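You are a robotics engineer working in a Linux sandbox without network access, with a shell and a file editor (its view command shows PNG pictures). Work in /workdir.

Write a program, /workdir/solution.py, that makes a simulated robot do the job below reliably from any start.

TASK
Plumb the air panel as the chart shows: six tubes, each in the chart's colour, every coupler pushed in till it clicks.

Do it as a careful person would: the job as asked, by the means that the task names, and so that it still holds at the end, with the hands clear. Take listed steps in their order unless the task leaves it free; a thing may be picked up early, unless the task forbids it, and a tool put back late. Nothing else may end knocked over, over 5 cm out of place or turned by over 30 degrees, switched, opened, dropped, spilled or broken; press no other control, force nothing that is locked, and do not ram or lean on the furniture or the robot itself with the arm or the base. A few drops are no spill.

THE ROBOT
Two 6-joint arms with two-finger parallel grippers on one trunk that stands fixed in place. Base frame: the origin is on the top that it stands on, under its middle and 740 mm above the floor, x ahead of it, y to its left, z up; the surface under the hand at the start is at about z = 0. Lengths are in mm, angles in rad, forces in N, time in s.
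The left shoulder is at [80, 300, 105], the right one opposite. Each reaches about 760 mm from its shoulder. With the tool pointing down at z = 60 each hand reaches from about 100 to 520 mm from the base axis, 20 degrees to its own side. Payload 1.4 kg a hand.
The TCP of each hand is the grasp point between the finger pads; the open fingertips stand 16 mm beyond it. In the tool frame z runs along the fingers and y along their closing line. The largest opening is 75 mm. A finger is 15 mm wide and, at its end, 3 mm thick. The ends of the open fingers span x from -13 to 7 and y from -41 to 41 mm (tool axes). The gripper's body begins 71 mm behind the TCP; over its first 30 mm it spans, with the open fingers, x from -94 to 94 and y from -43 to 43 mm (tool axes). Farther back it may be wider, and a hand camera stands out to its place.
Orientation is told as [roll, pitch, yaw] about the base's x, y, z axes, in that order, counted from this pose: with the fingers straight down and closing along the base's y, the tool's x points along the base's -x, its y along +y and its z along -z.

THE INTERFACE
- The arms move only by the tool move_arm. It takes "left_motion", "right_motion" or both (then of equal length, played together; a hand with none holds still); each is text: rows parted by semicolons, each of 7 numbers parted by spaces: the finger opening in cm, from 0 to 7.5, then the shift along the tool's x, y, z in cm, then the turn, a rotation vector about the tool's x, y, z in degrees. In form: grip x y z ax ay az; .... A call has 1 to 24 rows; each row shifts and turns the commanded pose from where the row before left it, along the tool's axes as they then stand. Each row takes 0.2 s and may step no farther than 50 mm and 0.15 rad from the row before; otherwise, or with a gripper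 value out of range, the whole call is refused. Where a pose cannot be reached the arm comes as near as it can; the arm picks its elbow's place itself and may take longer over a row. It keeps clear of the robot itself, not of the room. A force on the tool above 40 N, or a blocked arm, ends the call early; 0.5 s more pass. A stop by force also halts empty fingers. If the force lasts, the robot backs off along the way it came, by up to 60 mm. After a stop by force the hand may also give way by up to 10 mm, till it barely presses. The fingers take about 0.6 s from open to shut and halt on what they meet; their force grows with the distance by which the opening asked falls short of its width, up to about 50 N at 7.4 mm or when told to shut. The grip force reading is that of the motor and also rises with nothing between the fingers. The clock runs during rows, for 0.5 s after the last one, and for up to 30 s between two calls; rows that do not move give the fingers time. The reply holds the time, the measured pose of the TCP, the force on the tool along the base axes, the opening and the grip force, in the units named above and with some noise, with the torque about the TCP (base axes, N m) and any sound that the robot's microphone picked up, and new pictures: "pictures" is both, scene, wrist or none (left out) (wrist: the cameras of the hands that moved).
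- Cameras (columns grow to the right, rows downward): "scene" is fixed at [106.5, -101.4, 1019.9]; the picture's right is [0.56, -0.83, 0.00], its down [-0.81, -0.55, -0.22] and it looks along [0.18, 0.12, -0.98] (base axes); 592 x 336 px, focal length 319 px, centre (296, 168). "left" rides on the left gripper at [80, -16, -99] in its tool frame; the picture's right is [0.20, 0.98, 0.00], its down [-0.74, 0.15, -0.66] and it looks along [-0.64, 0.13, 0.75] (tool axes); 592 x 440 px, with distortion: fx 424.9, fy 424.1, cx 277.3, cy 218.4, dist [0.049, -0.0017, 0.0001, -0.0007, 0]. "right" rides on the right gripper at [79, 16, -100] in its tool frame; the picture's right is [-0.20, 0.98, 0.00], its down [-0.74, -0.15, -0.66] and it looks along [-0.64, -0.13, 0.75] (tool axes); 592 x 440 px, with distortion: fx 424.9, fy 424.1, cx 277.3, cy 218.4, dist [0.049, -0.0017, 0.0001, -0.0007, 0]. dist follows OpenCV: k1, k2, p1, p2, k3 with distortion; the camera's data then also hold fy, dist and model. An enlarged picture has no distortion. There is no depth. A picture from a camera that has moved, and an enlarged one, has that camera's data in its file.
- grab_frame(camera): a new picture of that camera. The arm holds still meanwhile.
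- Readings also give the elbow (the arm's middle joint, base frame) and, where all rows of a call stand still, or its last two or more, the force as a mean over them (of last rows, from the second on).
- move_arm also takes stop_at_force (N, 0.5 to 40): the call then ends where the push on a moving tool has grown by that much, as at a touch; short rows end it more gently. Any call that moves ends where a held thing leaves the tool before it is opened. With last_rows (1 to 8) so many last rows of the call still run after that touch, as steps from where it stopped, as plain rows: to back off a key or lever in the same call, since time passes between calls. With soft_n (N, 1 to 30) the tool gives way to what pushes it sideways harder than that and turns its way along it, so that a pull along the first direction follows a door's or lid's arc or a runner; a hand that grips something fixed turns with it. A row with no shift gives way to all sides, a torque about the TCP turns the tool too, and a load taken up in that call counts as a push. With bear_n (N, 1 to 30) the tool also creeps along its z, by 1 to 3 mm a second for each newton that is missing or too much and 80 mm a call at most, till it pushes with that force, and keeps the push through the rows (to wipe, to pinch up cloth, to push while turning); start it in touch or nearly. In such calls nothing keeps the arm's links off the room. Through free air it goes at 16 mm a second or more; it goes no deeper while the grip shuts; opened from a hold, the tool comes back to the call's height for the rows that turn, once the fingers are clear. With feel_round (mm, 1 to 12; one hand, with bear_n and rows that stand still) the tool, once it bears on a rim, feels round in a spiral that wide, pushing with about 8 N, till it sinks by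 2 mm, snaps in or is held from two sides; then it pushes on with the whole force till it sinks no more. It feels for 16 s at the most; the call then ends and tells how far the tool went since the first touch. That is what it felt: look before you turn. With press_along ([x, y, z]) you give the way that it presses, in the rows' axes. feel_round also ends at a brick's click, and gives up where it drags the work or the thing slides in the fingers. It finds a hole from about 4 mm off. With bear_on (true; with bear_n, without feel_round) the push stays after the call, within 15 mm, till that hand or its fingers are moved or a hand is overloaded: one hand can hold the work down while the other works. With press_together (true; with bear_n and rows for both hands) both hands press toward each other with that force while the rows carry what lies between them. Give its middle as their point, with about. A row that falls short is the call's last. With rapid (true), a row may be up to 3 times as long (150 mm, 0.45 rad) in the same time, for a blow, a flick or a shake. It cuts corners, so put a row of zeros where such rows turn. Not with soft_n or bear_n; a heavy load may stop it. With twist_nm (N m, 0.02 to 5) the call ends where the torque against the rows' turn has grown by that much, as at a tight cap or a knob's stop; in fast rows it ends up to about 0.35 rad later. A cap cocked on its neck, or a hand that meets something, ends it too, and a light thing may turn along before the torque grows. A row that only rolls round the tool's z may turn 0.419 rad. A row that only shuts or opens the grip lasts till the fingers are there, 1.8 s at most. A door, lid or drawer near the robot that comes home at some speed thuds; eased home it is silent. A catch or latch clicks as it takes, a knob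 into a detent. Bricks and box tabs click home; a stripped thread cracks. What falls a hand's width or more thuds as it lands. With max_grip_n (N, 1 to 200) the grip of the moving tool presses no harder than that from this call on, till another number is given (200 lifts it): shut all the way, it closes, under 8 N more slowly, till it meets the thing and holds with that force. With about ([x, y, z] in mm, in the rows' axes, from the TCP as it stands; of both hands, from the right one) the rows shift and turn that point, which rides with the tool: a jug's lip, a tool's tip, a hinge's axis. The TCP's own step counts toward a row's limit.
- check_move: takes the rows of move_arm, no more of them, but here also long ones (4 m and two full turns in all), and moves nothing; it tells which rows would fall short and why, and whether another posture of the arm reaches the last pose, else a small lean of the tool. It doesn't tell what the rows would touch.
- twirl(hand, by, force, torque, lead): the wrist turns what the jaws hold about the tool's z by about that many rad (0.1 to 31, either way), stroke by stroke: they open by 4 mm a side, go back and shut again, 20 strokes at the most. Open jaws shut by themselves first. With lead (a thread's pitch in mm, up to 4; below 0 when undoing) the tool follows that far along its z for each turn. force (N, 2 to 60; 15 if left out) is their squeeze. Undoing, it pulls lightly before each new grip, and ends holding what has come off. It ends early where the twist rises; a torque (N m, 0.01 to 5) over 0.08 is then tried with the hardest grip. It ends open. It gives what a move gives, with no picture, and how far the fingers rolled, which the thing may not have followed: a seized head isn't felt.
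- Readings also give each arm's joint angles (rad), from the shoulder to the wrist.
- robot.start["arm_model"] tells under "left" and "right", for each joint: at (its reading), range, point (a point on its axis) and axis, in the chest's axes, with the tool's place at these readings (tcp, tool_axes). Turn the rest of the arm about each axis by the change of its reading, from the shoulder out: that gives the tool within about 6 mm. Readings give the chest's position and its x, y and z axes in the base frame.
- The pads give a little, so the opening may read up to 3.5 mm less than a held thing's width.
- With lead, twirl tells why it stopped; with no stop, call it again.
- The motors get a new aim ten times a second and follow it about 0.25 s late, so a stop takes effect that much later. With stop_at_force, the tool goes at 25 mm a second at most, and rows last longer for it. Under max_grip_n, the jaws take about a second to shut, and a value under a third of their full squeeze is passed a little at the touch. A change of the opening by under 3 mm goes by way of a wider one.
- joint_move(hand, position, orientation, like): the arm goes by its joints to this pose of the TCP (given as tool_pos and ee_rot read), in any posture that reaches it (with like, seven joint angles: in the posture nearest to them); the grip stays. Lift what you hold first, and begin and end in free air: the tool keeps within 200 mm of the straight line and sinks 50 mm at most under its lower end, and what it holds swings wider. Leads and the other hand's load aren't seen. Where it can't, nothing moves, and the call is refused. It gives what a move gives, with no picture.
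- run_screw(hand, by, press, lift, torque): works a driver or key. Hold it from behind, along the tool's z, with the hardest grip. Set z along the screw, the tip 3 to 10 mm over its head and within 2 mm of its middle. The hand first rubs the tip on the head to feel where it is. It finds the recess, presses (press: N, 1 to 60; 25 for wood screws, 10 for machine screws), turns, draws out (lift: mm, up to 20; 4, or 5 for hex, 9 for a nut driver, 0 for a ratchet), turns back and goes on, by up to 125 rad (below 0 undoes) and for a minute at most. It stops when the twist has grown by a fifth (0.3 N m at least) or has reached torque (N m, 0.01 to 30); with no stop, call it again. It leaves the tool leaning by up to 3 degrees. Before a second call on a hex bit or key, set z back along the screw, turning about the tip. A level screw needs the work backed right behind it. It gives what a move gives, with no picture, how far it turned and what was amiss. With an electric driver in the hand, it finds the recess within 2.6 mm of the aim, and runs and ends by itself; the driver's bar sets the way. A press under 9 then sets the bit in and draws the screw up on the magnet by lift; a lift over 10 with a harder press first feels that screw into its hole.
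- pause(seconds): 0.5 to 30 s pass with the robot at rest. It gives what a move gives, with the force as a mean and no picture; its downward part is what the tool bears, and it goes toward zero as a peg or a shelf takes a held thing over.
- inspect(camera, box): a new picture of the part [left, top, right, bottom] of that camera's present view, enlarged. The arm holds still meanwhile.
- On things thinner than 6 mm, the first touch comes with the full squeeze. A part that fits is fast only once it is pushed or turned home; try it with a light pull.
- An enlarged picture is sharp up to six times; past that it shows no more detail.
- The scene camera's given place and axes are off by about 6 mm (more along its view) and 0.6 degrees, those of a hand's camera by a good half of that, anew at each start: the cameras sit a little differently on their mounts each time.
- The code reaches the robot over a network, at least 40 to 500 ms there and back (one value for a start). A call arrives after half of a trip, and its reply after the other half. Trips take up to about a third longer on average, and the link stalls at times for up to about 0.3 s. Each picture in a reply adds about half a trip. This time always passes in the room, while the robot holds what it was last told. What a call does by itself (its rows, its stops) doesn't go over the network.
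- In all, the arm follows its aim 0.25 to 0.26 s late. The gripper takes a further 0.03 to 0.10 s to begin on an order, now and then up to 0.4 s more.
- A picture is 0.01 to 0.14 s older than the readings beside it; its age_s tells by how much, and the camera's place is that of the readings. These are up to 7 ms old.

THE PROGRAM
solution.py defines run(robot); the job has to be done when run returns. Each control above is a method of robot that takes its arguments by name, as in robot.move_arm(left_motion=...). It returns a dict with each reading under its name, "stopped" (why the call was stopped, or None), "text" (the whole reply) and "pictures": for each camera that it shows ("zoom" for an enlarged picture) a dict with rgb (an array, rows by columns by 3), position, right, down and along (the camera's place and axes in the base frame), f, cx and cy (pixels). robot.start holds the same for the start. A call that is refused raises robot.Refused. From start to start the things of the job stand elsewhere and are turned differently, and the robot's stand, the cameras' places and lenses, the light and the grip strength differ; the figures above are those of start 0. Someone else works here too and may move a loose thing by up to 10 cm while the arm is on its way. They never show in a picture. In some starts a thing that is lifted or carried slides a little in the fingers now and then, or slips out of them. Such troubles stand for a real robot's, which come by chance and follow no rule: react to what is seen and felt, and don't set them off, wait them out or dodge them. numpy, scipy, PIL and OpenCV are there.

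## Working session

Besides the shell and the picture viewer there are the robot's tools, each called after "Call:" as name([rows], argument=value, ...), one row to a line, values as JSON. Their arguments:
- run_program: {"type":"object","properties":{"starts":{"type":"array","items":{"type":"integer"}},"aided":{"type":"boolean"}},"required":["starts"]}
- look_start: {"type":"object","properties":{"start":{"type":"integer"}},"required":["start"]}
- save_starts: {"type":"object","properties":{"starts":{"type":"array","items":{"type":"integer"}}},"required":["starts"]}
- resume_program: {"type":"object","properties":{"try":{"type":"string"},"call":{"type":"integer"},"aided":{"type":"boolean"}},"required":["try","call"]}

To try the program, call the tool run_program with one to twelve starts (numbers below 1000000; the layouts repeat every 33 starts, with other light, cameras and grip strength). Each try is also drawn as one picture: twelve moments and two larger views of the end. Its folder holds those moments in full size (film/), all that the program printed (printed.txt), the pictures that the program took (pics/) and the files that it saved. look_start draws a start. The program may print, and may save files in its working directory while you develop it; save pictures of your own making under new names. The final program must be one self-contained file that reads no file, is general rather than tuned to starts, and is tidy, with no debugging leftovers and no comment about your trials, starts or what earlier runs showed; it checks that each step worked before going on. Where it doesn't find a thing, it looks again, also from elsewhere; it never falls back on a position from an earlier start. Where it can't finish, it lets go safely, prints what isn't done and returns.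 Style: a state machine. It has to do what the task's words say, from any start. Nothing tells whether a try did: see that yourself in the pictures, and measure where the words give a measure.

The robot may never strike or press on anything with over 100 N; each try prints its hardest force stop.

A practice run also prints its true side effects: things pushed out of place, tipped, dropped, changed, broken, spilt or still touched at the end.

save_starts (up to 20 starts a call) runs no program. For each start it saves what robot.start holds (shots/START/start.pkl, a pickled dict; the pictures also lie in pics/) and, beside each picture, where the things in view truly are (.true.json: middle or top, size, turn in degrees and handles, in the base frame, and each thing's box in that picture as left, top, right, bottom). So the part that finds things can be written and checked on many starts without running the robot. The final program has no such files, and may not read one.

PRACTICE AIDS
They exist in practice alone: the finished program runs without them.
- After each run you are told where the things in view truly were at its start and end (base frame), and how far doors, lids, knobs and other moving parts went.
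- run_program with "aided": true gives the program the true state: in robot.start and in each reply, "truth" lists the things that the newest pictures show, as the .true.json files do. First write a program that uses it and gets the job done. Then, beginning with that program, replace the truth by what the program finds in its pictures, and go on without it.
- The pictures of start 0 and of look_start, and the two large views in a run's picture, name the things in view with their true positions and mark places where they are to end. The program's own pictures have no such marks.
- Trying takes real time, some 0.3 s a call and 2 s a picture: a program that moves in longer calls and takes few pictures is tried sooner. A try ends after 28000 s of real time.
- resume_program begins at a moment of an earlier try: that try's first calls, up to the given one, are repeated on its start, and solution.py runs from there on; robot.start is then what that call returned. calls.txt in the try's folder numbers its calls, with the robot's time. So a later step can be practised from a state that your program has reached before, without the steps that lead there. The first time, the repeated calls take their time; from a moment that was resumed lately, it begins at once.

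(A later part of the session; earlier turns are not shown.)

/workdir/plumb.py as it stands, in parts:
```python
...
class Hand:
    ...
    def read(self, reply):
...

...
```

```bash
        nipple, body, collar, stub = self.cover(pose)
        weight = self.seen * (1 - 0.6 * self.other)
        if self.colour == YELLOW:
            return (body + stub + nipple - self.own) * weight
        painted = body + stub + collar * self.own * (self.colour == BLACK)
        return np.r_[(painted - self.own) * weight, (nipple - self.warm) * self.seen]

    def fit(self, pose_of, start, steps, spread=np.inf):
        """Gauss-Newton over the parameters of pose_of: (parameters, cost)."""
        x = start = np.array(start, float)
        steps = np.array(steps, float)

        def residuals(x):
            return np.r_[self.misfit(pose_of(x)), 2 * (x - start) / spread]

        r = residuals(x)
        for _ in range(8):
            J = np.array([residuals(x + d) - residuals(x - d) for d in np.diag(steps) / 2])
            dx = np.linalg.solve(J @ J.T + 0.01 * np.eye(len(x)), -J @ r) * steps
            for gain in (2.0, 1.0, 0.4):
                better = residuals(x + gain * dx)
                if better @ better < r @ r:
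                    x, r = x + gain * dx, better
                    break
            else:
                break
        return x, r @ r

    def grades(self, pose):
        """How much of the body is in view, and the share of the right paint on each part and round them."""
        nipple, body, _, stub = self.cover(pose)
        gap = np.min([self.distance(outline) for outline in self.outlines(pose)], 0)

        def share(paint, where):
            return float(((paint * where) @ self.seen + 0.5) / (where @ self.seen + 1))

        return dict(seen=float(body @ self.seen / (body.sum() + 1)), body=share(self.own, body),
                    covered=share(self.other, body), nipple=share(self.warm, nipple), stub=share(self.own, stub),
                    halo=share(self.own, 1.0 * ((gap > 1.2) & (gap < 4))))


@dataclass
class Coupler:
    colour: int
    place: np.ndarray
    heading: float
    score: float
    clutter: float
    tube: Tube = None

    @property
    def pose(self):
        return lying(*self.place, self.heading)


def clutter_beside(view, pose, along):
    """The share of the fingers' landing places, beside the body at this station, that tubes take up."""
    worst = 0.0
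    for side in (1, -1):
        spots = np.array([(along + x, side * y, -3.0) for x in range(-6, 7, 2) for y in (10.5, 12, 13.5, 15)])
        uv = view.project(spots @ pose[1].T + pose[0])
        open_to_view = view.shows(uv)
        outline = cv2.convexHull(view.project(PARTS[1] @ pose[1].T + pose[0]).astype(np.float32))
        open_to_view &= [cv2.pointPolygonTest(outline, tuple(point), True) < -3 for point in uv]
        worst = max(worst, ((sample(view.paint, uv).sum(1) > 0.75) & open_to_view).sum() / (open_to_view.sum() + 4))
    return worst


def fit_lying(view, colour, place):
    """The coupler that lies about there, or None."""
    def pose_of(x):
        return lying(*x)

    patch = Patch(view, colour, lying(*place, 0), 28, 1.8)
    headings = np.linspace(-np.pi, np.pi, 24, endpoint=False)
    costs = np.array([np.sum(patch.misfit(lying(*place, heading)) ** 2) for heading in headings])
    dips = [i for i in np.argsort(costs) if costs[i] <= min(costs[i - 1], costs[(i + 1) % 24])][:3]
    x, _ = min((patch.fit(pose_of, [*place, headings[i]], [1.5, 1.5, 0.12]) for i in dips), key=lambda fit: fit[1])
    patch = Patch(view, colour, lying(*x), 6, 0.7)
    x, _ = patch.fit(pose_of, x, [0.6, 0.6, 0.04])
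    g = patch.grades(lying(*x))
    if g['seen'] < 0.6 or g['body'] < 0.5 or g['body'] + g['covered'] < 0.8 or g['halo'] > 0.45:
        return None
    score = g['body'] - g['halo'] + 0.5 * g['seen'] + 0.4 * min(g['nipple'], 0.5) + 0.3 * g['stub'] - 0.9
    return Coupler(colour, x[:2], wrap(x[2]), score, max(g['covered'], clutter_beside(view, lying(*x), GRIP_STATION)))


def find_couplers(view, colour, wanted):
    """The couplers of this colour on the table, where wanted(places) holds. Bodies are thicker than tubes."""
    mask = ((view.paint[..., colour] > 0.5) & (view.hidden < 0.5)).astype(np.uint8)
    width = cv2.distanceTransform(cv2.morphologyEx(mask, cv2.MORPH_CLOSE, np.ones((3, 3))), cv2.DIST_L2, 5)
    rows, cols = np.nonzero((width >= cv2.dilate(width, np.ones((5, 5)))) & (width > 4))
    P = view.meet(np.c_[cols, rows] + 0.5, 7 * UP, UP)
    radius = width[rows, cols] * ((P - view.pos) @ view.axes[:, 2]) / view.f[0]
    keep = (radius > 5) & (radius < 16) & (np.linalg.norm(P - view.pos, axis=1) < 480) & wanted(P[:, :2])
    found, tried = [], []
    for place in P[keep][np.argsort(-radius[keep]), :2]:
        if all(np.linalg.norm(place - other) > 11 for other in tried):
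            coupler = fit_lying(view, colour, place)
            tried.append(place)
            if coupler:
                found.append(coupler)
                tried.append(coupler.place)
    return found


def distinct(couplers):
    """One sighting for each coupler, the best first."""
    kept = []
    for coupler in sorted(couplers, key=lambda c: -c.score):
        if all(np.linalg.norm(coupler.place - other.place) > 16 for other in kept):
            kept.append(coupler)
    return kept


# ---------------------------------------------------------------- arms

JOINTS = [0, 1, 3, 4, 5, 6]
STIFFNESS = np.array([80, 80, 80, 10, 10, 10.0])   # of the joints, N m per rad
FINGER_TIP = np.array([0, 0, 16.0])                # tool frame
FINGER_CORNER = np.array([5.0, 0, 15.6])           # the point of the shut fingers that the camera sees as their tip
GRIP_STATION = -6.0                                # where along the coupler the fingertips take it


class Chain:
    """An arm's kinematics."""
    MASSES = (1.0, 0.8, 0.4, 0.4, 0.6)

    def __init__(self, start, side):
        model, chest = start['arm_model'][side], np.array(start['chest position'])
        self.at = np.array(model['at'])[JOINTS]
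        self.range = np.array(model['range'])[JOINTS]
        self.point = np.array(model['point'])[JOINTS] + chest
        self.axis = unit(np.array(model['axis'])[JOINTS])
        self.tcp = np.array(model['tcp']) + chest
        self.tool = Rotation.from_matrix(np.array(model['tool_axes']).T).as_matrix()
        self.cross = np.array([np.cross(np.eye(3), axis) for axis in self.axis])

    def forward(self, q):
        """For each row of joint angles: the TCP, the tool's axes, and each joint's point and axis."""
        q = np.atleast_2d(q)
        R, shift, points, axes = np.tile(np.eye(3), (len(q), 1, 1)), np.zeros((len(q), 3)), [], []
        for i, K in enumerate(self.cross):
            points.append(R @ self.point[i] + shift)
            axes.append(R @ self.axis[i])
            angle = (q[:, i] - self.at[i])[:, None, None]
            R = R @ (np.eye(3) + np.sin(angle) * K + (1 - np.cos(angle)) * (K @ K))
            shift = points[-1] - R @ self.point[i]
        return R @ self.tcp + shift, R @ self.tool, np.stack(points, 1), np.stack(axes, 1)

    def jacobian(self, q):
        p, R, points, axes = (x[0] for x in self.forward(q))
        return p, R, np.vstack([np.cross(axes, p - points).T, axes.T])

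    def inverse(self, p, R, q):
        """The joint angles for a pose, and how far they stay from their limits."""
        for _ in range(60):
            p1, R1, J = self.jacobian(q)
            miss = np.r_[p - p1, 200 * turn_of(R @ R1.T)]
            if np.abs(miss).max() < 0.01:
                return q, np.minimum(q - self.range[:, 0], self.range[:, 1] - q).min()
            J[3:] *= 200
            step = np.linalg.solve(J.T @ J + 4 * np.eye(6), J.T @ miss)
            q = q + step * min(1, 0.4 / np.abs(step).max())
        return q, -1.0

    def load(self, q):
        """The weight's torque on the three joints that carry it."""
        p, R, points, axes = self.forward(q)
        middles = [(points[:, i] + points[:, i + 1]) / 2 for i in (1, 2, 3)] + [points[:, 5], p + R @ [-44.0, 0, -100]]
        return np.stack([sum(9.81e-3 * mass * (np.cross(UP, middle - points[:, j]) * axes[:, j]).sum(1)
                             for mass, middle in zip(self.MASSES[j - 1:], middles[j - 1:])) for j in (1, 2, 3)], 1)

    def shift(self, q, dq):
        """How the tool's pose changes when the joints turn on by dq."""
        p0, R0, _, _ = self.forward(q)
        p1, R1, _, _ = self.forward(q + dq)
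        return p1 - p0, R1 @ R0.transpose(0, 2, 1)


class Hand:
    """One arm's readings, and the errors that lie between them and the truth.

    error holds six joint offsets, the sag of three joints under load, and the camera mount's shift and turn.
    """
    SPREAD = np.r_[np.radians([1, 1, 1, 3, 2, 3, 0.2, 0.2, 0.4]), 3, 3, 3, np.radians([0.3, 0.3, 0.3])]

    def __init__(self, start, side):
        self.side, self.chain = side, Chain(start, side)
        self.error, self.sightings = np.zeros(15), []
        self.fingers = self.tip_slopes = None
        self.read(start)
        self.aim, self.opening = (self.p, self.R), self.gap
        picture = start['pictures'][side]
        self.mount_pos = self.R.T @ (np.array(picture['position']) - self.p)
        axes = np.c_[picture['right'], picture['down'], picture['along']]
        self.mount_axes = Rotation.from_matrix(self.R.T @ axes).as_matrix()

    def read(self, reply):
        self.p = np.array(reply[self.side + '_tool_pos'])
        self.R = attitude(*reply[self.side + '_ee_rot'])
        self.q = np.array(reply[self.side + '_joint angles'])[JOINTS]
        self.gap = reply[self.side + '_finger_gap']

    def correction(self, q, error, load=None):
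        q = np.atleast_2d(q)
        dq = np.tile(error[:6], (len(q), 1))
        dq[:, 1:4] += error[6:9] * (self.chain.load(q) if load is None else load)
        return self.chain.shift(q, dq)

    def pose(self):
        """Where the tool truly is."""
        dp, dR = self.correction(self.q, self.error)
        return self.p + dp[0], dR[0] @ self.R

    def command(self, p, R, force=None):
        """What to command so that the tool truly stands at this pose, pushing with this force: (p, R, margin)."""
        q, p1, R1 = self.q, p, R
        for _ in range(3):
            q, margin = self.chain.inverse(p1, R1, q)
            dp, dR = self.correction(q, self.error)
            p1, R1 = p - dp[0], dR[0].T @ R
        if force is not None:
            dp, dR = self.chain.shift(q, self.chain.jacobian(q)[2][:3].T @ force / 1000 / STIFFNESS)
            p1, R1 = p1 + dp[0], dR[0] @ R1
        return p1, R1, margin

    def rows(self, way, pace):
        """The rows that lead from the last commanded pose through the poses of way."""
        (p0, R0), rows = self.aim, []
        for stop in way:
            p, R, _ = self.command(*stop)
            twist = turn_of(R0.T @ R)
            count = int(np.ceil(max(np.linalg.norm(p - p0) / pace, np.linalg.norm(twist) / 0.13, 1)))
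            for _ in range(count):
                rows.append(np.r_[R0.T @ (p - p0) / 10, np.degrees(twist)] / count)
                R0 = R0 @ turn(twist / count)
            p0 = p
        self.aim = (p0, R0)
        return rows

    def mount(self, error):
        return self.mount_pos + error[9:12], turn(error[12:15]) @ self.mount_axes

    def view(self, picture):
        (p, R), (offset, axes) = self.pose(), self.mount(self.error)
        return View(picture, p + R @ offset, R @ axes, self.fingers)

    def view_in_hand(self, picture):
        """A view in the tool frame that keeps only what shows between and beyond fingers that hold a coupler."""
        view = View(picture, *self.mount(self.error))
        uv = np.stack(np.meshgrid(*(np.arange(n) + 0.5 for n in view.rgb.shape[1::-1])), -1)
        near, far = (view.meet(uv, np.array([x, 0, 0]), np.array([1.0, 0, 0])) for x in (8.0, -15.0))
        clear = (near[..., 2] > 14) | ((np.abs(near[..., 1]) < 5) & (np.abs(far[..., 1]) < 6))
        view.hidden = (~clear).astype(np.float32)
        return view

    def note(self, matches):
        for port, xy in matches:
            self.sightings.append(np.r_[self.q, self.p, self.R.ravel(), self.chain.load(self.q)[0], port, xy])

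    def misfit(self, error, panel):
        """How far the rays to the sighted rings and to the fingertips pass them by, in standard deviations."""
        offset, axes = self.mount(error)
        out = [error / self.SPREAD]
        if self.sightings:
            S = np.array(self.sightings)
            dp, dR = self.correction(S[:, :6], error, S[:, 18:21])
            R = dR @ S[:, 9:18].reshape(-1, 3, 3)
            C = np.einsum('ni,nij->nj', port_places(panel)[S[:, 21].astype(int)] - S[:, 6:9] - dp - R @ offset, R @ axes)
            miss = (C[:, :2] - S[:, 22:24] * C[:, 2:]).ravel() / 0.8
            out.append(miss / (1 + miss ** 2 / 9) ** 0.25)
        if self.tip_slopes is not None:
            C = (FINGER_CORNER - offset) @ axes
            out.append((C[:2] - self.tip_slopes * C[2]) / 0.3)
        return np.concatenate(out)


def calibrate(hands, panel):
    """Fits the panel's pose and the hands' errors to all sightings."""
    def residuals(x):
        return np.concatenate([[x[2] / 0.05]] + [h.misfit(e, x[:3]) for h, e in zip(hands, x[3:].reshape(-1, 15))])

    scale = np.concatenate([[5, 5, 0.01]] + [Hand.SPREAD] * len(hands))
    x = least_squares(residuals, np.concatenate([panel] + [h.error for h in hands]), x_scale=scale, max_nfev=20).x
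    for hand, error in zip(hands, x[3:].reshape(-1, 15)):
        hand.error = error
    return x[:3]


# ---------------------------------------------------------------- the job

# Poses for the left hand (x, y, z, pitch, yaw); the right hand's are their mirror images.
SURVEY_POSES = ((330, 300, 130, -0.35, -0.25), (300, 170, 110, -0.5, -0.35), (365, 190, 85, -0.5, 0.25),
                (365, 280, 85, -0.45, 0.0))
LOOKOUTS = ((230, 130, 135, 0.0, -0.35), (220, 200, 135, 0.0, 0.0), (225, 345, 135, 0.0, 0.0))
SPARE_LOOKOUTS = ((300, 390, 130, -0.05, 0.0), (300, 260, 130, -0.05, 0.0), (300, 130, 130, -0.05, -0.2),
                  (300, 125, 130, -0.05, -0.7), (190, 170, 125, 0.1, -0.2), (190, 330, 125, 0.1, 0.2))
TRAVEL_Z = 88.0         # of the TCP: fingers and a held coupler clear the plugged couplers
WORK_PITCH = -0.47      # leans the gripper back, clear of the panel's top
OPENING = 24.0
SEARCH = ((0, 0), (0, 4), (0, -4), (4, 0), (-4, 0), (0, 8), (0, -8))   # sideways and upward offsets at a port
MOST_TRIES = 8


def mirrored(pose, side):
    x, y, z, pitch, yaw = pose
    return np.array([x, y * SIGN[side], z], float), attitude(0, pitch, yaw * SIGN[side])


class Job:
    """The state machine. Each state is a method that returns the next state."""

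    def __init__(self, robot):
        self.robot, self.reply = robot, robot.start
        self.hands = {side: Hand(robot.start, side) for side in SIGN}
        self.panel = None
        self.loose, self.fresh = [], False
        self.plugged, self.tries = set(), np.zeros(12, int)
        self.tube = self.port = self.target = self.hand = None
        self.held = None     # the held coupler's pose in the tool frame

    # ---- moving and looking

    def move(self, ways, pace=40.0, rest=0, pictures='none', keep_aim=False):
        """Leads hands through poses. The way counts from where a hand is, or with keep_aim from its last command."""
        rows = {}
        for hand, way in ways.items():
            if not keep_aim:
                hand.aim = (hand.p, hand.R)
            rows[hand] = hand.rows(way, pace)
        count, heard = max(map(len, rows.values())) + rest, ''
        for first in range(0, count, 24):
            last = min(first + 24, count)
            motions = {}
            for hand, own in rows.items():
                part = (own + [np.zeros(6)] * count)[first:last]
                motions[hand.side + '_motion'] = '; '.join(
                    ' '.join(f'{x:.4f}' for x in (hand.opening / 10, *row)) for row in part)
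            self.reply = self.robot.move_arm(pictures=pictures, **motions)
            heard += str(self.reply.get('heard', ''))
            for hand in self.hands.values():
                hand.read(self.reply)
            if self.reply['stopped']:
                break
        return heard

    def picture(self, hand):
        return self.reply['pictures'].get(hand.side) or self.robot.grab_frame(camera=hand.side)['pictures'][hand.side]

    def settle(self, p, R, within):
        """Works the hand to a pose against the joints' friction; tells how far off it stays."""
        for _ in range(4):
            miss = np.linalg.norm(self.hand.pose()[0] - p)
            if miss < within:
                break
            self.move({self.hand: [(p, R)]})
        return np.linalg.norm(self.hand.pose()[0] - p)

    def way_to(self, hand, p, R):
        """A way that rises to the travel height, crosses, and comes down."""
        p0, R0 = hand.pose()
        way = [(np.r_[p0[:2], TRAVEL_Z], R0)] if p0[2] < TRAVEL_Z - 15 else []
        if p[2] < TRAVEL_Z - 15:
            way.append((np.r_[p[:2], TRAVEL_Z], R))
        return way + [(p, R)]

    def look_around(self, pose):
        """Both hands go to a pose with shut fingers and take a picture."""
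        for hand in self.hands.values():
            hand.opening = 0
        self.move({h: self.way_to(h, *mirrored(pose, h.side)) for h in self.hands.values()}, pictures='wrist')
        return [(hand, self.picture(hand)) for hand in self.hands.values()]

    def sight_rings(self, hand, view, within=8):
        hand.note(match_rings(view, find_rings(view), self.panel, within))

    def recalibrate(self):
        self.panel = calibrate(list(self.hands.values()), self.panel)

    def on_table(self, places):
        return (places[:, 0] < self.panel[0]) & (places[:, 0] > 120) & (np.abs(places[:, 1] - self.panel[1]) < 520)

    def open_ports(self, tube):
        return [port for port in tube.ports if port not in self.plugged]

    # ---- states

    def survey(self):
        """Finds the panel, and by its rings the errors of both arms and cameras."""
        shots, guesses = [], []
        for count, pose in enumerate(SURVEY_POSES + LOOKOUTS + SPARE_LOOKOUTS, 1):
            for hand, picture in self.look_around(pose):
                view = hand.view(picture)
                rings = find_rings(view)
                named = name_rings(view, rings)
                if named:
                    hand.note(zip(named[0], [xy for xy, _ in rings]))
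                    guesses.append(named[1])
                shots.append((hand, picture, self.reply))
            if count >= len(SURVEY_POSES + LOOKOUTS) and all(len(h.sightings) >= 8 for h in self.hands.values()):
                break
        if not guesses:
            print('The panel was not found.')
            return self.finish
        for hand in self.hands.values():
            pictures = [picture for owner, picture, _ in shots if owner is hand]
            hand.fingers, tip = find_fingers(pictures)
            hand.tip_slopes = hand.view(pictures[0]).slopes(tip)
        self.panel = np.median(guesses, axis=0)
        self.recalibrate()
        for hand in self.hands.values():
            hand.sightings = []
        for hand, picture, reply in shots:
            hand.read(reply)
            self.sight_rings(hand, hand.view(picture), 15)
        self.recalibrate()
        views = []
        for hand, picture, reply in shots:
            hand.read(reply)
            views.append(hand.view(picture))
        self.take_stock(self.sightings_in(views))
        return self.choose

    def sightings_in(self, views):
        colours = {tube.colour for tube in CHART if self.open_ports(tube)}
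        return [c for view in views for colour in colours for c in find_couplers(view, colour, self.on_table)]

    def take_stock(self, sightings):
        """Gives each loose coupler its tube: of a colour's two tubes the left one has the couplers farther left."""
        self.loose, self.fresh, whole = [], True, True
        for colour in range(3):
            owners = [t for side in SIGN for t in CHART if (t.colour, t.side) == (colour, side) for _ in self.open_ports(t)]
            found = distinct([c for c in sightings if c.colour == colour])[:len(owners)]
            whole &= len(found) == len(owners)
            if len(found) == len(owners) or len(set(owners)) == 1:
                for coupler, tube in zip(sorted(found, key=lambda c: -c.place[1]), owners):
                    coupler.tube = tube
                self.loose += found
        print('stock', [(COLOURS[c.colour], c.tube.side[0], c.place.round(), round(np.degrees(c.heading)), round(c.score, 2), round(c.clutter, 2)) for c in self.loose])
        return whole

    def scan(self):
        """Looks the table over for the loose couplers, from more places while some are missing."""
        sightings = []
        for count, pose in enumerate(LOOKOUTS[::-1] + SPARE_LOOKOUTS, 1):
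            sightings += self.sightings_in([hand.view(picture) for hand, picture in self.look_around(pose)])
            if count >= len(LOOKOUTS) and self.take_stock(sightings):
                break
        return self.choose

    def choose(self):
        """Picks the next coupler and its port: a begun tube first, then a tube that nothing lies on."""
        options = []
        for rank, tube in enumerate(CHART):
            ports = self.open_ports(tube)
            ends = sorted((c for c in self.loose if c.tube == tube), key=lambda c: -c.place[1])
            if not ports or len(ends) < len(ports) or self.tries[ports].max() >= MOST_TRIES:
                continue
            for i, (coupler, port) in enumerate(zip(ends, ports)):
                cost = rank + 4 * self.tries[port] + 30 * max(max(c.clutter for c in ends) - 0.08, 0)
                if len(ports) == 2:
                    spread = (port_places(self.panel)[port, 1] - ends[1 - i].place[1]) * (1 - 2 * i)
                    cost += 6 + abs(spread - 180) / 300
                options.append((cost, port, tube, coupler))
        if not options:
            return self.scan if len(self.plugged) < 12 and not self.fresh else self.finish
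        _, self.port, self.tube, self.target = min(options, key=lambda option: option[0])
        self.tries[self.port] += 1
        self.hand, self.fresh = self.hands[self.tube.side], False
        for hand in self.hands.values():
            p, R = mirrored(LOOKOUTS[-1], hand.side)
            if hand is not self.hand and np.linalg.norm(hand.pose()[0] - p) > 30:
                self.move({hand: self.way_to(hand, p, R)})
        return self.approach

    def grip_pose(self, coupler):
        middle, axes = coupler.pose
        R = attitude(0, WORK_PITCH, coupler.heading)
        return middle + axes @ [GRIP_STATION, 0, -3.5] - R @ FINGER_TIP, R

    def approach(self):
        """Hovers over the coupler and looks again until it lies where it is expected."""
        hand = self.hand
        hand.opening = 0
        for _ in range(4):
            p, R = self.grip_pose(self.target)
            self.move({hand: self.way_to(hand, np.r_[p[:2], TRAVEL_Z - 10], R)}, pictures='wrist')
            view, old = hand.view(self.picture(hand)), self.target
            found = find_couplers(view, old.colour, lambda places: np.linalg.norm(places - old.place, axis=1) < 45)
            if not found:
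                break
            new = min(distinct(found), key=lambda c: np.linalg.norm(c.place - old.place) - 30 * c.score)
            moved = np.linalg.norm(new.place - old.place) > 15 or abs(wrap(new.heading - old.heading)) > 0.3
            old.place, old.heading, old.score, old.clutter = new.place, new.heading, new.score, new.clutter
            print('   hover', old.place.round(1), round(np.degrees(old.heading), 1), round(old.score, 2), round(old.clutter, 2))
            if not moved:
                return self.grasp
        return self.scan

    def grasp(self):
        """Sets the fingers down on either side of the body and shuts them."""
        hand = self.hand
        p, R = self.grip_pose(self.target)
        hand.opening = OPENING
        self.move({hand: [(np.r_[p[:2], hand.pose()[0][2]], R), (p + 20 * UP, R)]}, pace=25)
        self.settle(p + 20 * UP, R, 1.5)
        self.move({hand: [(p, R)]}, pace=8)
        hand.opening = 0
        self.move({hand: []}, rest=4)
        (p1, R1), (middle, axes) = hand.pose(), self.target.pose
        print('   grip', (p1 - p).round(1), hand.gap)
        if not self.holds():
            return self.let_go
        self.held = (R1.T @ (middle - p1) * [1, 0, 1], attitude(0, WORK_PITCH, 0).T)
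        return self.carry

    def holds(self):
        return 11 < self.hand.gap < 15

    def at_port(self, depth, offset=(0, 0)):
        """The tool's pose that puts the nipple's tip this deep into the port."""
        facing = turn(self.panel[2] * UP)
        R = facing @ self.held[1].T
        tip = port_places(self.panel)[self.port] + facing @ [depth, *offset]
        return tip - R @ (self.held[0] + self.held[1] @ NIPPLE_TIP), R

    def tip_at_port(self):
        """The nipple's tip from the port's mouth: inward, sideways, upward."""
        p, R = self.hand.pose()
        tip = p + R @ (self.held[0] + self.held[1] @ NIPPLE_TIP)
        return (tip - port_places(self.panel)[self.port]) @ turn(self.panel[2] * UP)

    def check_hold(self):
        """Sees how the coupler sits in the fingers; tells whether it is there."""
        view = self.hand.view_in_hand(self.picture(self.hand))
        middle, axes = self.held

        def pose_of(x):
            return middle + x[:3], turn([0, x[3], 0]) @ axes

        patch = Patch(view, self.tube.colour, self.held, 10, 0.7)
        x, _ = patch.fit(pose_of, np.zeros(4), [0.8, 0.5, 0.8, 0.04], np.array([2, 0.4, 2, 0.08]))
        g = patch.grades(pose_of(x))
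        print('   held', middle.round(1), x.round(2), {k: round(v, 2) for k, v in g.items()})
        self.debug = (view, self.held, pose_of(x))
        return self.holds()

    def carry(self):
        """Takes the coupler over the other tubes to just before its port."""
        hand = self.hand
        self.move({hand: self.way_to(hand, *self.at_port(-25))}, pace=25, pictures='wrist')
        self.loose.remove(self.target)
        if not self.check_hold():
            return self.let_go
        self.sight_rings(hand, hand.view(self.picture(hand)))
        self.recalibrate()
        return self.insert

    def push(self, offset, steps):
        """Presses the coupler along the port's axis, by (depth, force) steps; tells whether it clicked."""
        inward = turn(self.panel[2] * UP)[:, 0]
        way = [(*self.at_port(depth, offset), force * inward) for depth, force in steps]
        heard = self.move({self.hand: way}, pace=4, rest=1, keep_aim=True)
        print('   push', steps[-1], self.tip_at_port().round(1), self.reply[self.hand.side + '_wrist_force'], heard)
        return 'snap' in heard or 'click' in heard

    def insert(self):
        """Feeds the nipple into the port, searching round if it meets the face, and presses till it clicks."""
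        for offset in SEARCH:
            self.settle(*self.at_port(-7, offset), 1.3)
            print('   before', self.tip_at_port().round(1))
            clicked = self.push(offset, [(0, 0), (3, 2), (7, 4)])
            if clicked or self.tip_at_port()[0] > 2:
                for force in (8, 11, 15):
                    clicked = clicked or self.push(offset, [(NIPPLE_LENGTH, force)])
            if not self.holds():
                return self.let_go
            seated = self.tip_at_port()[0]
            self.push(offset, [(seated - 4, 0), (seated - 8, -3)])
            if clicked and self.tip_at_port()[0] > seated - 7:
                self.push(offset, [(seated - 3, 0)])
                self.plugged.add(self.port)
                return self.release
            self.move({self.hand: [self.at_port(-10, offset)]}, pace=8)
        return self.let_go

    def release(self):
        hand = self.hand
        hand.opening = OPENING
        self.move({hand: []}, rest=2)
        p, R = hand.pose()
        self.move({hand: [(np.r_[p[0] - 8, p[1], TRAVEL_Z + 5], R)]}, pace=20)
        self.held = None
        print('plugged', PORTS[self.port])
        return self.choose

    def let_go(self):
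        """Lays down whatever the fingers hold and rises clear."""
        hand = self.hand
        p, R = hand.pose()
        if hand.gap > 3 and p[2] > 30:
            self.move({hand: [(p - [50, 0, 0], R), (np.r_[p[0] - 50, p[1], 22], R)]}, pace=15)
        hand.opening = max(OPENING, hand.gap + 8)
        self.move({hand: []}, rest=2)
        p, R = hand.pose()
        self.move({hand: [(np.r_[p[:2], TRAVEL_Z], R)]}, pace=20)
        self.held = None
        return self.scan

    def finish(self):
        self.look_around(LOOKOUTS[-1])
        for tube in CHART:
            for port in self.open_ports(tube):
                print(f'Not done: the {COLOURS[tube.colour]} tube is not plugged into {PORTS[port]}.')


def run(robot):
    state = Job(robot).survey
    while state:
        state = state()
E
cat > dev.py <<'E'
import pickle,sys,time,copy,numpy as np,cv2
import plumb
np.set_printoptions(precision=2,suppress=True,linewidth=250,legacy='1.25')
class Spy:
    def __init__(s,robot): s.r=robot; s.start=robot.start; s.Refused=robot.Refused; s.n=0; s.log=[(0,'start',robot.start)]; s.state=''; s.truth=[]
    def __getattr__(s,k):
        f=getattr(s.r,k)
        def g(**a):
            r=f(**a); s.n+=1; s.log.append((s.n,s.state,r))
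            if r.get('truth'): s.truth=r['truth']
            for l in r['text'].split('\n'):
                if not l.startswith(('time','left_','right_','chest','left joints','right joints','taken','heard: snap')) and 'times; it' not in l and l.strip(): print('   >> call',s.n,l[:250])
            return r
        return g
def drive(robot,hook=None,job=None,state=None,n0=0):
    spy=Spy(robot); spy.n=n0
    if job is None: job=plumb.Job(spy); state=job.survey
    else: job.robot=spy; state=getattr(job,state)
    saves={}; t0=time.process_time()
    try:
        while state:
            spy.state=state.__name__
            if spy.state in ('choose','approach','carry','insert','scan'):
                d={k:v for k,v in job.__dict__.items() if k not in ('robot','reply','debug')}; saves[spy.n,spy.state]=pickle.dumps(d)
            print('[%d t=%.0f] %s'%(spy.n,job.reply['time'],spy.state), plumb.PORTS[job.port] if spy.state=='approach' else '')
            name=spy.state; state=state()
            if name=='survey' and job.panel is not None:
                print('panel',job.panel)
                for h in job.hands.values(): print(h.side,len(h.sightings),np.degrees(h.error[:9]),h.error[9:12],'rms %.2f'%np.std(h.misfit(h.error,job.panel)[15:]))
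            if name=='carry' and getattr(job,'debug',None):
                v,a,b=job.debug; im=(v.rgb[...,::-1]*(1-.25*v.hidden[...,None])).astype(np.uint8)[90:260,190:380]; im=cv2.resize((255*(im/255.)**.7).astype(np.uint8),None,fx=2,fy=2,interpolation=cv2.INTER_CUBIC)
                for pose,c in ((a,(0,0,255)),(b,(0,255,0))):
                    for part in plumb.PARTS: cv2.polylines(im,[cv2.convexHull((((v.project(part@pose[1].T+pose[0])-[190,90])*2-.5)*16).astype(np.int32))],True,c,1,cv2.LINE_AA,4)
                cv2.imwrite('held_%03d.png'%spy.n,im); job.debug=None
            if name in ('approach','carry') and spy.truth and job.target is not None:
                ref=np.r_[job.target.place,7] if name=='approach' else job.hand.pose()[0]
                T=[t for t in spy.truth if t['name']==plumb.COLOURS[job.tube.colour]+' coupler']
                if T: t=min(T,key=lambda t:np.linalg.norm(t['centre']-ref)); print('   T',t['centre'],t['yaw']+90,t['tilt'])
            if hook and hook(job,name): break
    finally:
        print('RESULT plugged',len(job.plugged),'tries',job.tries,'calls',spy.n,'t',job.reply['time'],'cpu %.0f'%(time.process_time()-t0))
        pickle.dump(saves,open('saves.pkl','wb'))
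        for _,_,r in spy.log:
            for p in r.get('pictures',{}).values(): p['rgb']=cv2.imencode('.png',p['rgb'])[1]
        pickle.dump(spy.log,open('log.pkl','wb'))
def restore(robot,run,call,state):
    job=plumb.Job.__new__(plumb.Job); job.__dict__.update(pickle.loads(pickle.load(open(f'/workdir/runs/{run}/saves.pkl','rb'))[call,state])); job.reply=robot.start; job.robot=robot
    return job
def load(run):
    L=pickle.load(open(f'/workdir/runs/{run}/log.pkl','rb'))
    for _,_,r in L:
        for p in r.get('pictures',{}).values(): p['rgb']=cv2.imdecode(p['rgb'],1)
    return L
E
cat > solution.py <<'E'
import sys; sys.path.insert(0,'/workdir')
import dev
def run(robot): dev.drive(robot)
E
cp solution.py wrap.py; python3 -c "import plumb"
```

```text
(no output)
```

Call:
run_program(starts=[2], aided=true)

```text
start 2: the program crashed; ended at 29 s after 14 calls; force stops 0; side effects: ap yellow2 tube a is still touched; picture: runs/014_start2/film.png
truly, at the start (base frame, mm): black air tube middle [255.0, 311.0, 4.0]; black coupler middle [347.0, 370.0, 7.0], turned -74.0 degrees; black coupler middle [364.0, 309.0, 7.0], turned -74.0 degrees; blue air tube middle [271.0, 186.0, 4.0]; blue coupler middle [368.0, 237.0, 7.0], turned -79.0 degrees; blue coupler middle [380.0, 174.0, 7.0], turned -79.0 degrees; yellow air tube middle [273.0, 47.0, 4.0]; yellow coupler middle [381.0, 61.0, 7.0], turned -100.0 degrees; yellow coupler middle [371.0, -2.0, 7.0], turned -100.0 degrees; blue air tube middle [247.0, -77.0, 4.0]; blue coupler middle [354.0, -60.0, 7.0], turned -98.0 degrees; blue coupler middle [345.0, -124.0, 7.0], turned -98.0 degrees; yellow air tube middle [214.0, -217.0, 4.0]; yellow coupler middle [310.0, -166.0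, 7.0], turned -79.0 degrees; yellow coupler middle [322.0, -229.0, 7.0], turned -79.0 degrees; black air tube middle [286.0, -393.0, 4.0]
truly, at the end (base frame, mm): black air tube middle [255.0, 311.0, 4.0]; black coupler middle [347.0, 370.0, 7.0], turned -74.0 degrees; blue air tube middle [271.0, 186.0, 4.0]; blue coupler middle [368.0, 237.0, 7.0], turned -79.0 degrees; blue coupler middle [380.0, 174.0, 7.0], turned -79.0 degrees; yellow air tube middle [290.0, 110.0, 14.0]; yellow coupler middle [395.0, 172.0, 43.0], turned -90.0 degrees; yellow coupler middle [372.0, -1.0, 7.0], turned -128.0 degrees; blue air tube middle [247.0, -77.0, 4.0]; blue coupler middle [354.0, -60.0, 7.0], turned -98.0 degrees; blue coupler middle [345.0, -124.0, 7.0], turned -98.0 degrees; yellow air tube middle [214.0, -217.0, 4.0]; yellow coupler middle [310.0, -166.0, 7.0], turned -79.0 degrees; yellow coupler middle [322.0, -229.0, 7.0], turned -79.0 degrees; black air tube middle [286.0, -393.0, 4.0]; black coupler middle [358.0, -311.0, 7.0], turned -58.0 degrees
[0 t=0] survey 
stock [('blue', 'l', array([386., 173.]), 11, 1.02, 0.02), ('blue', 'r', array([361., -58.]), -10, 1.0, 0.02), ('blue', 'r', array([ 351., -122.]), -9, 1.0, 0.02), ('blue', 'l', array([375., 236.]), 11, 0.97, 0.02), ('yellow', 'l', array([377.,   0.]), -11, 0.98, 0.02), ('yellow', 'r', array([ 326., -230.]), 11, 0.98, 0.01), ('yellow', 'l', array([388.,  62.]), -11, 0.98, 0.01), ('yellow', 'r', array([ 315., -165.]), 10, 0.98, 0.01), ('black', 'l', array([371., 308.]), 21, 0.98, 0.0), ('black', 'r', array([ 361., -311.]), 31, 0.95, 0.0), ('black', 'r', array([ 393., -367.]), 31, 0.93, 0.0), ('black', 'l', array([353., 370.]), 17, 0.92, 0.0)]
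panel [450.38 -10.89  -0.01]
left 22 [ 0.65  1.63 -1.51 -0.36  0.32 -2.14 -0.11 -0.02  0.53] [-3.95  0.54 -2.93] rms 0.59
right 25 [-0.29  1.18 -1.17  0.5   0.39  4.32  0.05 -0.1   0.37] [-2.89  1.74 -1.19] rms 0.60
[7 t=11] choose 
[7 t=11] approach SIDE B
   hover [389.   58.6] -9.8 1.05 0.01
   T [381.0, 61.0, 7.0] -10.0 90
[8 t=20] grasp 
   grip [0.3 1.1 0.2] 12.8
[13 t=26] carry 
RESULT plugged 0 tries [0 0 1 0 0 0 0 0 0 0 0 0] calls 14 t 28.8 cpu 8
Traceback (most recent call last):
  File "solution.py", line 3, in run
    def run(robot): dev.drive(robot)
                    ~~~~~~~~~^^^^^^^
  File "/workdir/dev.py", line 26, in drive
    name=spy.state; state=state()
                          ~~~~~^^
  File "/workdir/plumb.py", line 817, in carry
    self.loose.remove(self.target)
    ~~~~~~~~~~~~~~~~~^^^^^^^^^^^^^
  File "<string>", line 16, in __eq__
ValueError: The truth value of an array with more than one element is ambiguous. Use a.any() or a.all()
```

```bash
cd /workdir && python3 - <<'E'
s=open('plumb.py').read()
s=s.replace("@dataclass\nclass Coupler:","@dataclass(eq=False)\nclass Coupler:")
open('plumb.py','w').write(s)
E
wc -l plumb.py
```

```text
885 plumb.py
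```

Call:
run_program(starts=[2], aided=true)

```text
start 2: the program ran to its end; ended at 5844 s after 2682 calls; force stops 3, the hardest at 52 N; side effects: none; picture: runs/015_start2/film.png
truly, at the start (base frame, mm): black air tube middle [255.0, 311.0, 4.0]; black coupler middle [347.0, 370.0, 7.0], turned -74.0 degrees; black coupler middle [364.0, 309.0, 7.0], turned -74.0 degrees; blue air tube middle [271.0, 186.0, 4.0]; blue coupler middle [368.0, 237.0, 7.0], turned -79.0 degrees; blue coupler middle [380.0, 174.0, 7.0], turned -79.0 degrees; yellow air tube middle [273.0, 47.0, 4.0]; yellow coupler middle [381.0, 61.0, 7.0], turned -100.0 degrees; yellow coupler middle [371.0, -2.0, 7.0], turned -100.0 degrees; blue air tube middle [247.0, -77.0, 4.0]; blue coupler middle [354.0, -60.0, 7.0], turned -98.0 degrees; blue coupler middle [345.0, -124.0, 7.0], turned -98.0 degrees; yellow air tube middle [214.0, -217.0, 4.0]; yellow coupler middle [310.0, -166.0, 7.0], turned -79.0 degrees; yellow coupler middle [322.0, -229.0, 7.0], turned -79.0 degrees; black air tube middle [286.0, -393.0, 4.0]
truly, at the end (base frame, mm): black air tube middle [343.0, 195.0, 27.0]; black coupler middle [435.0, 300.0, 40.0], turned -89.0 degrees; black coupler middle [435.0, 90.0, 40.0], turned -90.0 degrees; blue air tube middle [339.0, 134.0, 21.0]; blue coupler middle [435.0, 220.0, 40.0], turned -89.0 degrees; blue coupler middle [435.0, 50.0, 40.0], turned -91.0 degrees; yellow air tube middle [316.0, 119.0, 13.0]; yellow coupler middle [435.0, 170.0, 40.0], turned -90.0 degrees; yellow coupler middle [376.0, -1.0, 7.0], turned -132.0 degrees; blue air tube middle [306.0, -77.0, 14.0]; blue coupler middle [435.0, -30.0, 40.0], turned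 -90.0 degrees; blue coupler middle [346.0, -190.0, 8.0], turned -84.0 degrees; yellow air tube middle [354.0, -159.0, 32.0]; yellow coupler middle [434.0, -71.0, 40.0], turned -88.0 degrees; yellow coupler middle [434.0, -240.0, 40.0], turned -89.0 degrees; black air tube middle [310.0, -259.0, 16.0]
push (7, 4) [5.9 0.1 9. ] [-5.7, -0.4, -2.1] 
   >> call 2661 stops so far: 41, the hardest at 52 N
   push (12.0, 8) [ 7.5 -0.3  9.3] [-12.8, -1.0, -2.3] 
   >> call 2662 stops so far: 41, the hardest at 52 N
   push (12.0, 11) [ 8.5 -0.4 10.3] [-15.1, -0.1, -4.9] 
   >> call 2663 stops so far: 42, the hardest at 52 N
   >> call 2663 stopped in row 9 (right hand): the arm was blocked; the commanded pose is now the measured one
   push (12.0, 15) [-9.3 -2.1  3.8] [-0.6, 0.8, -1.5] 
   >> call 2664 stops so far: 42, the hardest at 52 N
   >> call 2665 stops so far: 42, the hardest at 52 N
   push (-17.312637506712324, -3) [-121.1  -13.9  -10.8] [6.8, 0.0, -1.0] 
   >> call 2666 stops so far: 42, the hardest at 52 N
   >> call 2667 stops so far: 42, the hardest at 52 N
   >> call 2668 stops so far: 42, the hardest at 52 N
   before [-7.  -0.7 -8.4]
   >> call 2669 stops so far: 42, the hardest at 52 N
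   push (7, 4) [ 3.  -2.4 -8.4] [-12.8, 0.0, -0.7] 
   >> call 2670 stops so far: 42, the hardest at 52 N
   push (12.0, 8) [ 4.2 -2.2 -7.8] [-19.2, 0.5, 2.1] 
   >> call 2671 stops so far: 42, the hardest at 52 N
   push (12.0, 11) [ 5.4 -2.4 -6. ] [-18.3, 3.2, -4.7] 
   >> call 2672 stops so far: 43, the hardest at 52 N
   >> call 2672 stopped in row 8 (right hand): the arm was blocked; the commanded pose is now the measured one
   push (12.0, 15) [-10.7  -2.8 -12.4] [-0.9, 0.4, -1.2] 
   >> call 2673 stops so far: 43, the hardest at 52 N
   >> call 2674 stops so far: 43, the hardest at 52 N
   push (-18.749485734178364, -3) [-125.3  -13.6  -23.6] [6.5, 0.2, -0.2] 
   >> call 2675 stops so far: 43, the hardest at 52 N
[2675 t=5832] let_go 
   >> call 2676 stops so far: 43, the hardest at 52 N
   >> call 2677 stops so far: 43, the hardest at 52 N
   >> call 2678 stops so far: 43, the hardest at 52 N
[2678 t=5836] scan 
   >> call 2679 stops so far: 43, the hardest at 52 N
   >> call 2680 stops so far: 43, the hardest at 52 N
   >> call 2681 stops so far: 43, the hardest at 52 N
stock [('blue', 'r', array([ 349., -190.]), 5, 0.8, 0.68), ('yellow', 'l', array([380.,   2.]), -44, 0.96, 0.01), ('black', 'r', array([ 365., -132.]), 46, 0.8, 0.0)]
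[2681 t=5841] choose 
[2681 t=5841] finish 
   >> call 2682 stops so far: 43, the hardest at 52 N
Not done: the yellow tube is not plugged into 1B.
Not done: the blue tube is not plugged into END A.
Not done: the black tube is not plugged into X.
RESULT plugged 9 tries [3 1 2 8 1 8 1 3 8 8 1 2] calls 2682 t 5843.5 cpu 201
```

```bash
cd /workdir && grep -v "stops so far" runs/015_start2/printed.txt | cut -c1-200 | sed -n 5,120p
```

```text
right 25 [-0.49  1.38 -1.29  0.51  0.11  4.09 -0.01 -0.08  0.41] [-2.99  1.69 -0.78] rms 0.50
[7 t=12] choose 
[7 t=12] approach SIDE B
   hover [387.9  59.2] -9.8 0.93 0.01
   T [381.0, 61.0, 7.0] -10.0 90
[8 t=20] grasp 
   grip [0.8 0.1 0.6] 12.8
[13 t=26] carry 
   held [-5.9 -0.  15.8] [ 0.71  0.35 -0.95 -0.07] {'seen': 0.43, 'body': 0.85, 'covered': 0.01, 'nipple': 0.73, 'stub': 0.93, 'halo': 0.19}
   T [396.0, 172.0, 43.0] 0.0 90
[14 t=28] insert 
   before [-6.  -0.5 -0.4]
   push (7, 4) [ 5.  -1.2  2.9] [-6.0, 0.7, -2.9] 
   push (12.0, 8) [12.1 -0.2  3. ] [-10.6, 0.3, -10.3] 
   push (12.0, 11) [13.8 -0.2  4. ] [-11.9, -1.4, -12.0] 
   push (12.0, 15) [17.6  0.1  5.5] [-13.7, -2.3, -15.2] 
   push (9.557737481389378, -3) [ 9.5 -2.6  0.7] [5.3, -0.1, 1.1] snap
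   >> call 23 heard: pop
   before [-7.2 -0.1  3.1]
   push (7, 4) [ 7.2 -0.2  3.6] [-5.6, 0.1, -5.1] 
   push (12.0, 8) [11.3  0.1  4.8] [-10.6, -0.3, -9.6] 
   push (12.0, 11) [12.9 -0.2  5.7] [-13.5, 0.2, -12.2] 
   push (12.0, 15) [15.1  0.4  7.1] [-17.1, -1.4, -14.7] 
   push (7.123065187932012, -3) [ 7.  -1.5  2.1] [3.9, -1.2, 3.0] 
   before [-6.3 -1.  -4. ]
   push (7, 4) [ 3.7  0.7 -2.6] [-5.2, -0.8, 2.0] 
   push (12.0, 8) [ 5.8  1.2 -1.7] [-14.2, 0.2, -1.4] 
   push (12.0, 11) [ 7.2  1.1 -0.8] [-14.0, -2.3, -1.5] 
   >> call 39 stopped in row 9 (left hand): the arm was blocked; the commanded pose is now the measured one
   push (12.0, 15) [-5.6  2.1 -5.4] [-0.4, 0.5, -1.6] 
   push (-13.563282190290103, -3) [-148.9   24.   -18.8] [-0.4, -1.1, -0.2] 
   before [-6.7  4.3 -0.6]
   push (7, 4) [3.9 3.5 2.1] [-6.4, 0.4, 1.8] 
   push (12.0, 8) [10.5  0.3  5.4] [-12.2, -1.7, -1.5] 
   push (12.0, 11) [12.8  0.4  5.7] [-17.5, -0.4, -5.2] 
   push (12.0, 15) [14.7  0.6  7.6] [-18.2, -2.2, -11.8] 
   push (6.733191173436278, -3) [ 6.  -0.7  1.6] [0.9, -0.4, 3.4] 
   before [-6.3 -4.5 -0.6]
   push (7, 4) [ 4.  -4.5  1.5] [-7.2, -0.3, 0.9] 
   push (12.0, 8) [ 6.1 -4.5  2.1] [-15.1, 1.0, -1.6] 
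   push (12.0, 11) [ 7.2 -4.4  3.2] [-13.1, -1.1, -3.4] 
   >> call 57 stopped in row 9 (left hand): the arm was blocked; the commanded pose is now the measured one
   push (12.0, 15) [ 6.5 -0.2  4.7] [0.0, -1.6, -1.5] 
   push (-1.4683777670084126, -3) [-130.2   19.   -20.7] [0.9, -0.3, -0.3] 
   before [-6.7  0.9  8.6]
   push (7, 4) [ 4.1  1.1 11.7] [-7.6, -0.8, 0.6] 
   push (12.0, 8) [ 6.   1.1 12.9] [-10.9, -1.4, 1.2] 
   push (12.0, 11) [ 7.1  0.6 14. ] [-13.7, -0.4, -2.4] 
   >> call 66 stopped in row 9 (left hand): the arm was blocked; the commanded pose is now the measured one
   push (12.0, 15) [-5.6  2.2  9.8] [-1.5, -0.2, -0.7] 
   push (-13.596655114835947, -3) [-147.    22.7   -4.6] [-0.4, 1.0, -0.5] 
   before [-7.1 -0.5 -7.7]
   push (7, 4) [ 4.2  0.8 -7.5] [-6.4, -2.5, 2.0] 
   push (12.0, 8) [ 6.2  0.7 -6.1] [-13.9, -0.9, -1.9] 
   push (12.0, 11) [ 7.4  0.7 -5.2] [-17.8, 0.4, -1.8] 
   >> call 74 stopped in row 9 (left hand): the arm was blocked; the commanded pose is now the measured one
   push (12.0, 15) [-6.5  2.4 -8.7] [-0.3, 0.3, -0.8] 
   push (-14.543271759310846, -3) [-149.8   25.1  -23.7] [0.7, 0.3, 0.5] 
[77 t=191] let_go 
[80 t=195] scan 
stock [('yellow', 'l', array([331.,  58.]), -38, 1.01, 0.0), ('yellow', 'r', array([ 316., -165.]), 10, 0.98, 0.01), ('yellow', 'r', array([ 327., -229.]), 11, 0.98, 0.01), ('yellow', 'l', array([378.
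stock [('yellow', 'l', array([331.,  58.]), -38, 1.01, 0.0), ('yellow', 'r', array([ 316., -165.]), 10, 0.98, 0.01), ('yellow', 'r', array([ 327., -229.]), 11, 0.98, 0.01), ('yellow', 'l', array([378.
stock [('blue', 'r', array([ 351., -122.]), -9, 1.02, 0.01), ('blue', 'r', array([361., -58.]), -9, 0.94, 0.02), ('blue', 'l', array([374., 238.]), 11, 0.93, 0.01), ('blue', 'l', array([383., 173.]), 
[85 t=207] choose 
[86 t=209] approach END A
   hover [ 351.4 -122.6] -9.4 0.87 0.0
   T [345.0, -124.0, 7.0] -8.0 90
[87 t=211] grasp 
   grip [-1.6 -0.2 -0.6] 12.8
[90 t=215] carry 
   held [-8.5  0.  15.8] [ 1.05 -0.52 -1.53 -0.04] {'seen': 0.39, 'body': 0.84, 'covered': 0.02, 'nipple': 0.28, 'stub': 0.9, 'halo': 0.18}
   T [399.0, -192.0, 43.0] 0.0 90
[91 t=217] insert 
   before [-8.   0.3 -0.7]
   push (7, 4) [ 9.6 -1.1  0.4] [-3.5, -0.3, -4.4] 
   push (12.0, 8) [13.6 -0.9  2. ] [-5.7, 1.0, -5.6] 
   push (12.0, 11) [16.3 -1.6  2.8] [-8.5, 0.9, -11.2] 
   push (12.0, 15) [19.3 -2.   4.9] [-14.8, 0.1, -15.4] snap
   push (11.282380101788299, -3) [11.4  0.9 -0.8] [1.6, 1.0, 7.7] 
   >> call 100 heard: pop
   before [-7.8  0.5  3.8]
   push (7, 4) [4.5 1.4 6.1] [-6.7, 1.4, 0.8] 
   push (12.0, 8) [6.6 1.  7.7] [-10.3, 1.3, -0.7] 
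   push (12.0, 11) [7.7 0.8 8.8] [-15.8, -0.3, -6.1] 
   >> call 106 stopped in row 9 (right hand): the arm was blocked; the commanded pose is now the measured one
   push (12.0, 15) [-7.8 -0.4  2.3] [-1.3, -0.2, -1.3] 
   push (-15.837571687652614, -3) [-148.4  -20.5  -12.6] [0.5, -0.5, 0.5] 
   before [-7.3 -0.2 -3.3]
   push (7, 4) [10.4 -1.2  1.3] [-5.1, -1.1, 2.7] 
   push (12.0, 8) [13.  -1.9  2.7] [-12.7, 0.7, -2.5] 
   push (12.0, 11) [14.3 -2.   3.5] [-13.9, 0.6, -5.1] 
   push (12.0, 15) [17.1 -2.1  5.1] [-14.6, 1.2, -10.7] 
   push (9.120740934552497, -3) [ 9.7  1.4 -1.1] [0.8, -0.5, 9.5] 
   before [-6.8  4.   0.1]
   push (7, 4) [ 9.7 -0.8  1.8] [-4.8, -0.8, -0.5] 
   push (12.0, 8) [12.9 -1.3  2.9] [-12.5, -0.1, -4.2] 
   push (12.0, 11) [14.5 -1.6  3.6] [-12.3, 1.2, -1.8] 
   push (12.0, 15) [16.5 -1.9  5.2] [-15.7, -0.3, -10.6] 
   push (8.450804410262535, -3) [ 8.6  2.3 -0.7] [1.8, -1.1, 6.9] 
   before [-5.9 -3.8  0.3]
   push (7, 4) [ 4.9 -5.3  2. ] [-8.3, 1.0, 0.3] 
   push (12.0, 8) [ 6.9 -5.4  2.8] [-11.4, 1.6, 1.3] 
   push (12.0, 11) [ 7.9 -5.4  3.8] [-15.7, 0.6, -2.0] 
   push (12.0, 15) [15.9 -3.2  6.6] [-18.1, 2.4, -10.7] 
   push (7.878904025916416, -3) [ 7.7 -0.4  1. ] [1.3, 1.0, 7.3] 
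   before [-6.4 -0.3  8.2]
   push (7, 4) [ 4.9 -0.6  7.4] [-5.0, 0.0, 2.0] 
   push (12.0, 8) [ 6.8 -1.2  8.5] [-13.9, 0.8, -2.5] 
   push (12.0, 11) [ 8.1 -1.3  9.5] [-15.5, 0.2, -4.4] 
   >> call 144 stopped in row 9 (right hand): the arm was blocked; the commanded pose is now the measured one
   push (12.0, 15) [-5.9 -1.9  4.1] [0.1, 0.2, -0.9] 
   push (-13.859468011497643, -3) [-145.2  -21.3   -9.7] [1.2, 0.4, 0.8] 
   before [-6.9  0.6 -8. ]
   push (7, 4) [ 5.1 -1.6 -8.1] [-8.8, -0.1, 0.8] 
   push (12.0, 8) [ 6.7 -1.9 -6.5] [-11.8, -0.3, -0.3] 
   push (12.0, 11) [ 8.  -2.4 -5.8] [-15.5, 0.6, -0.9] 
```

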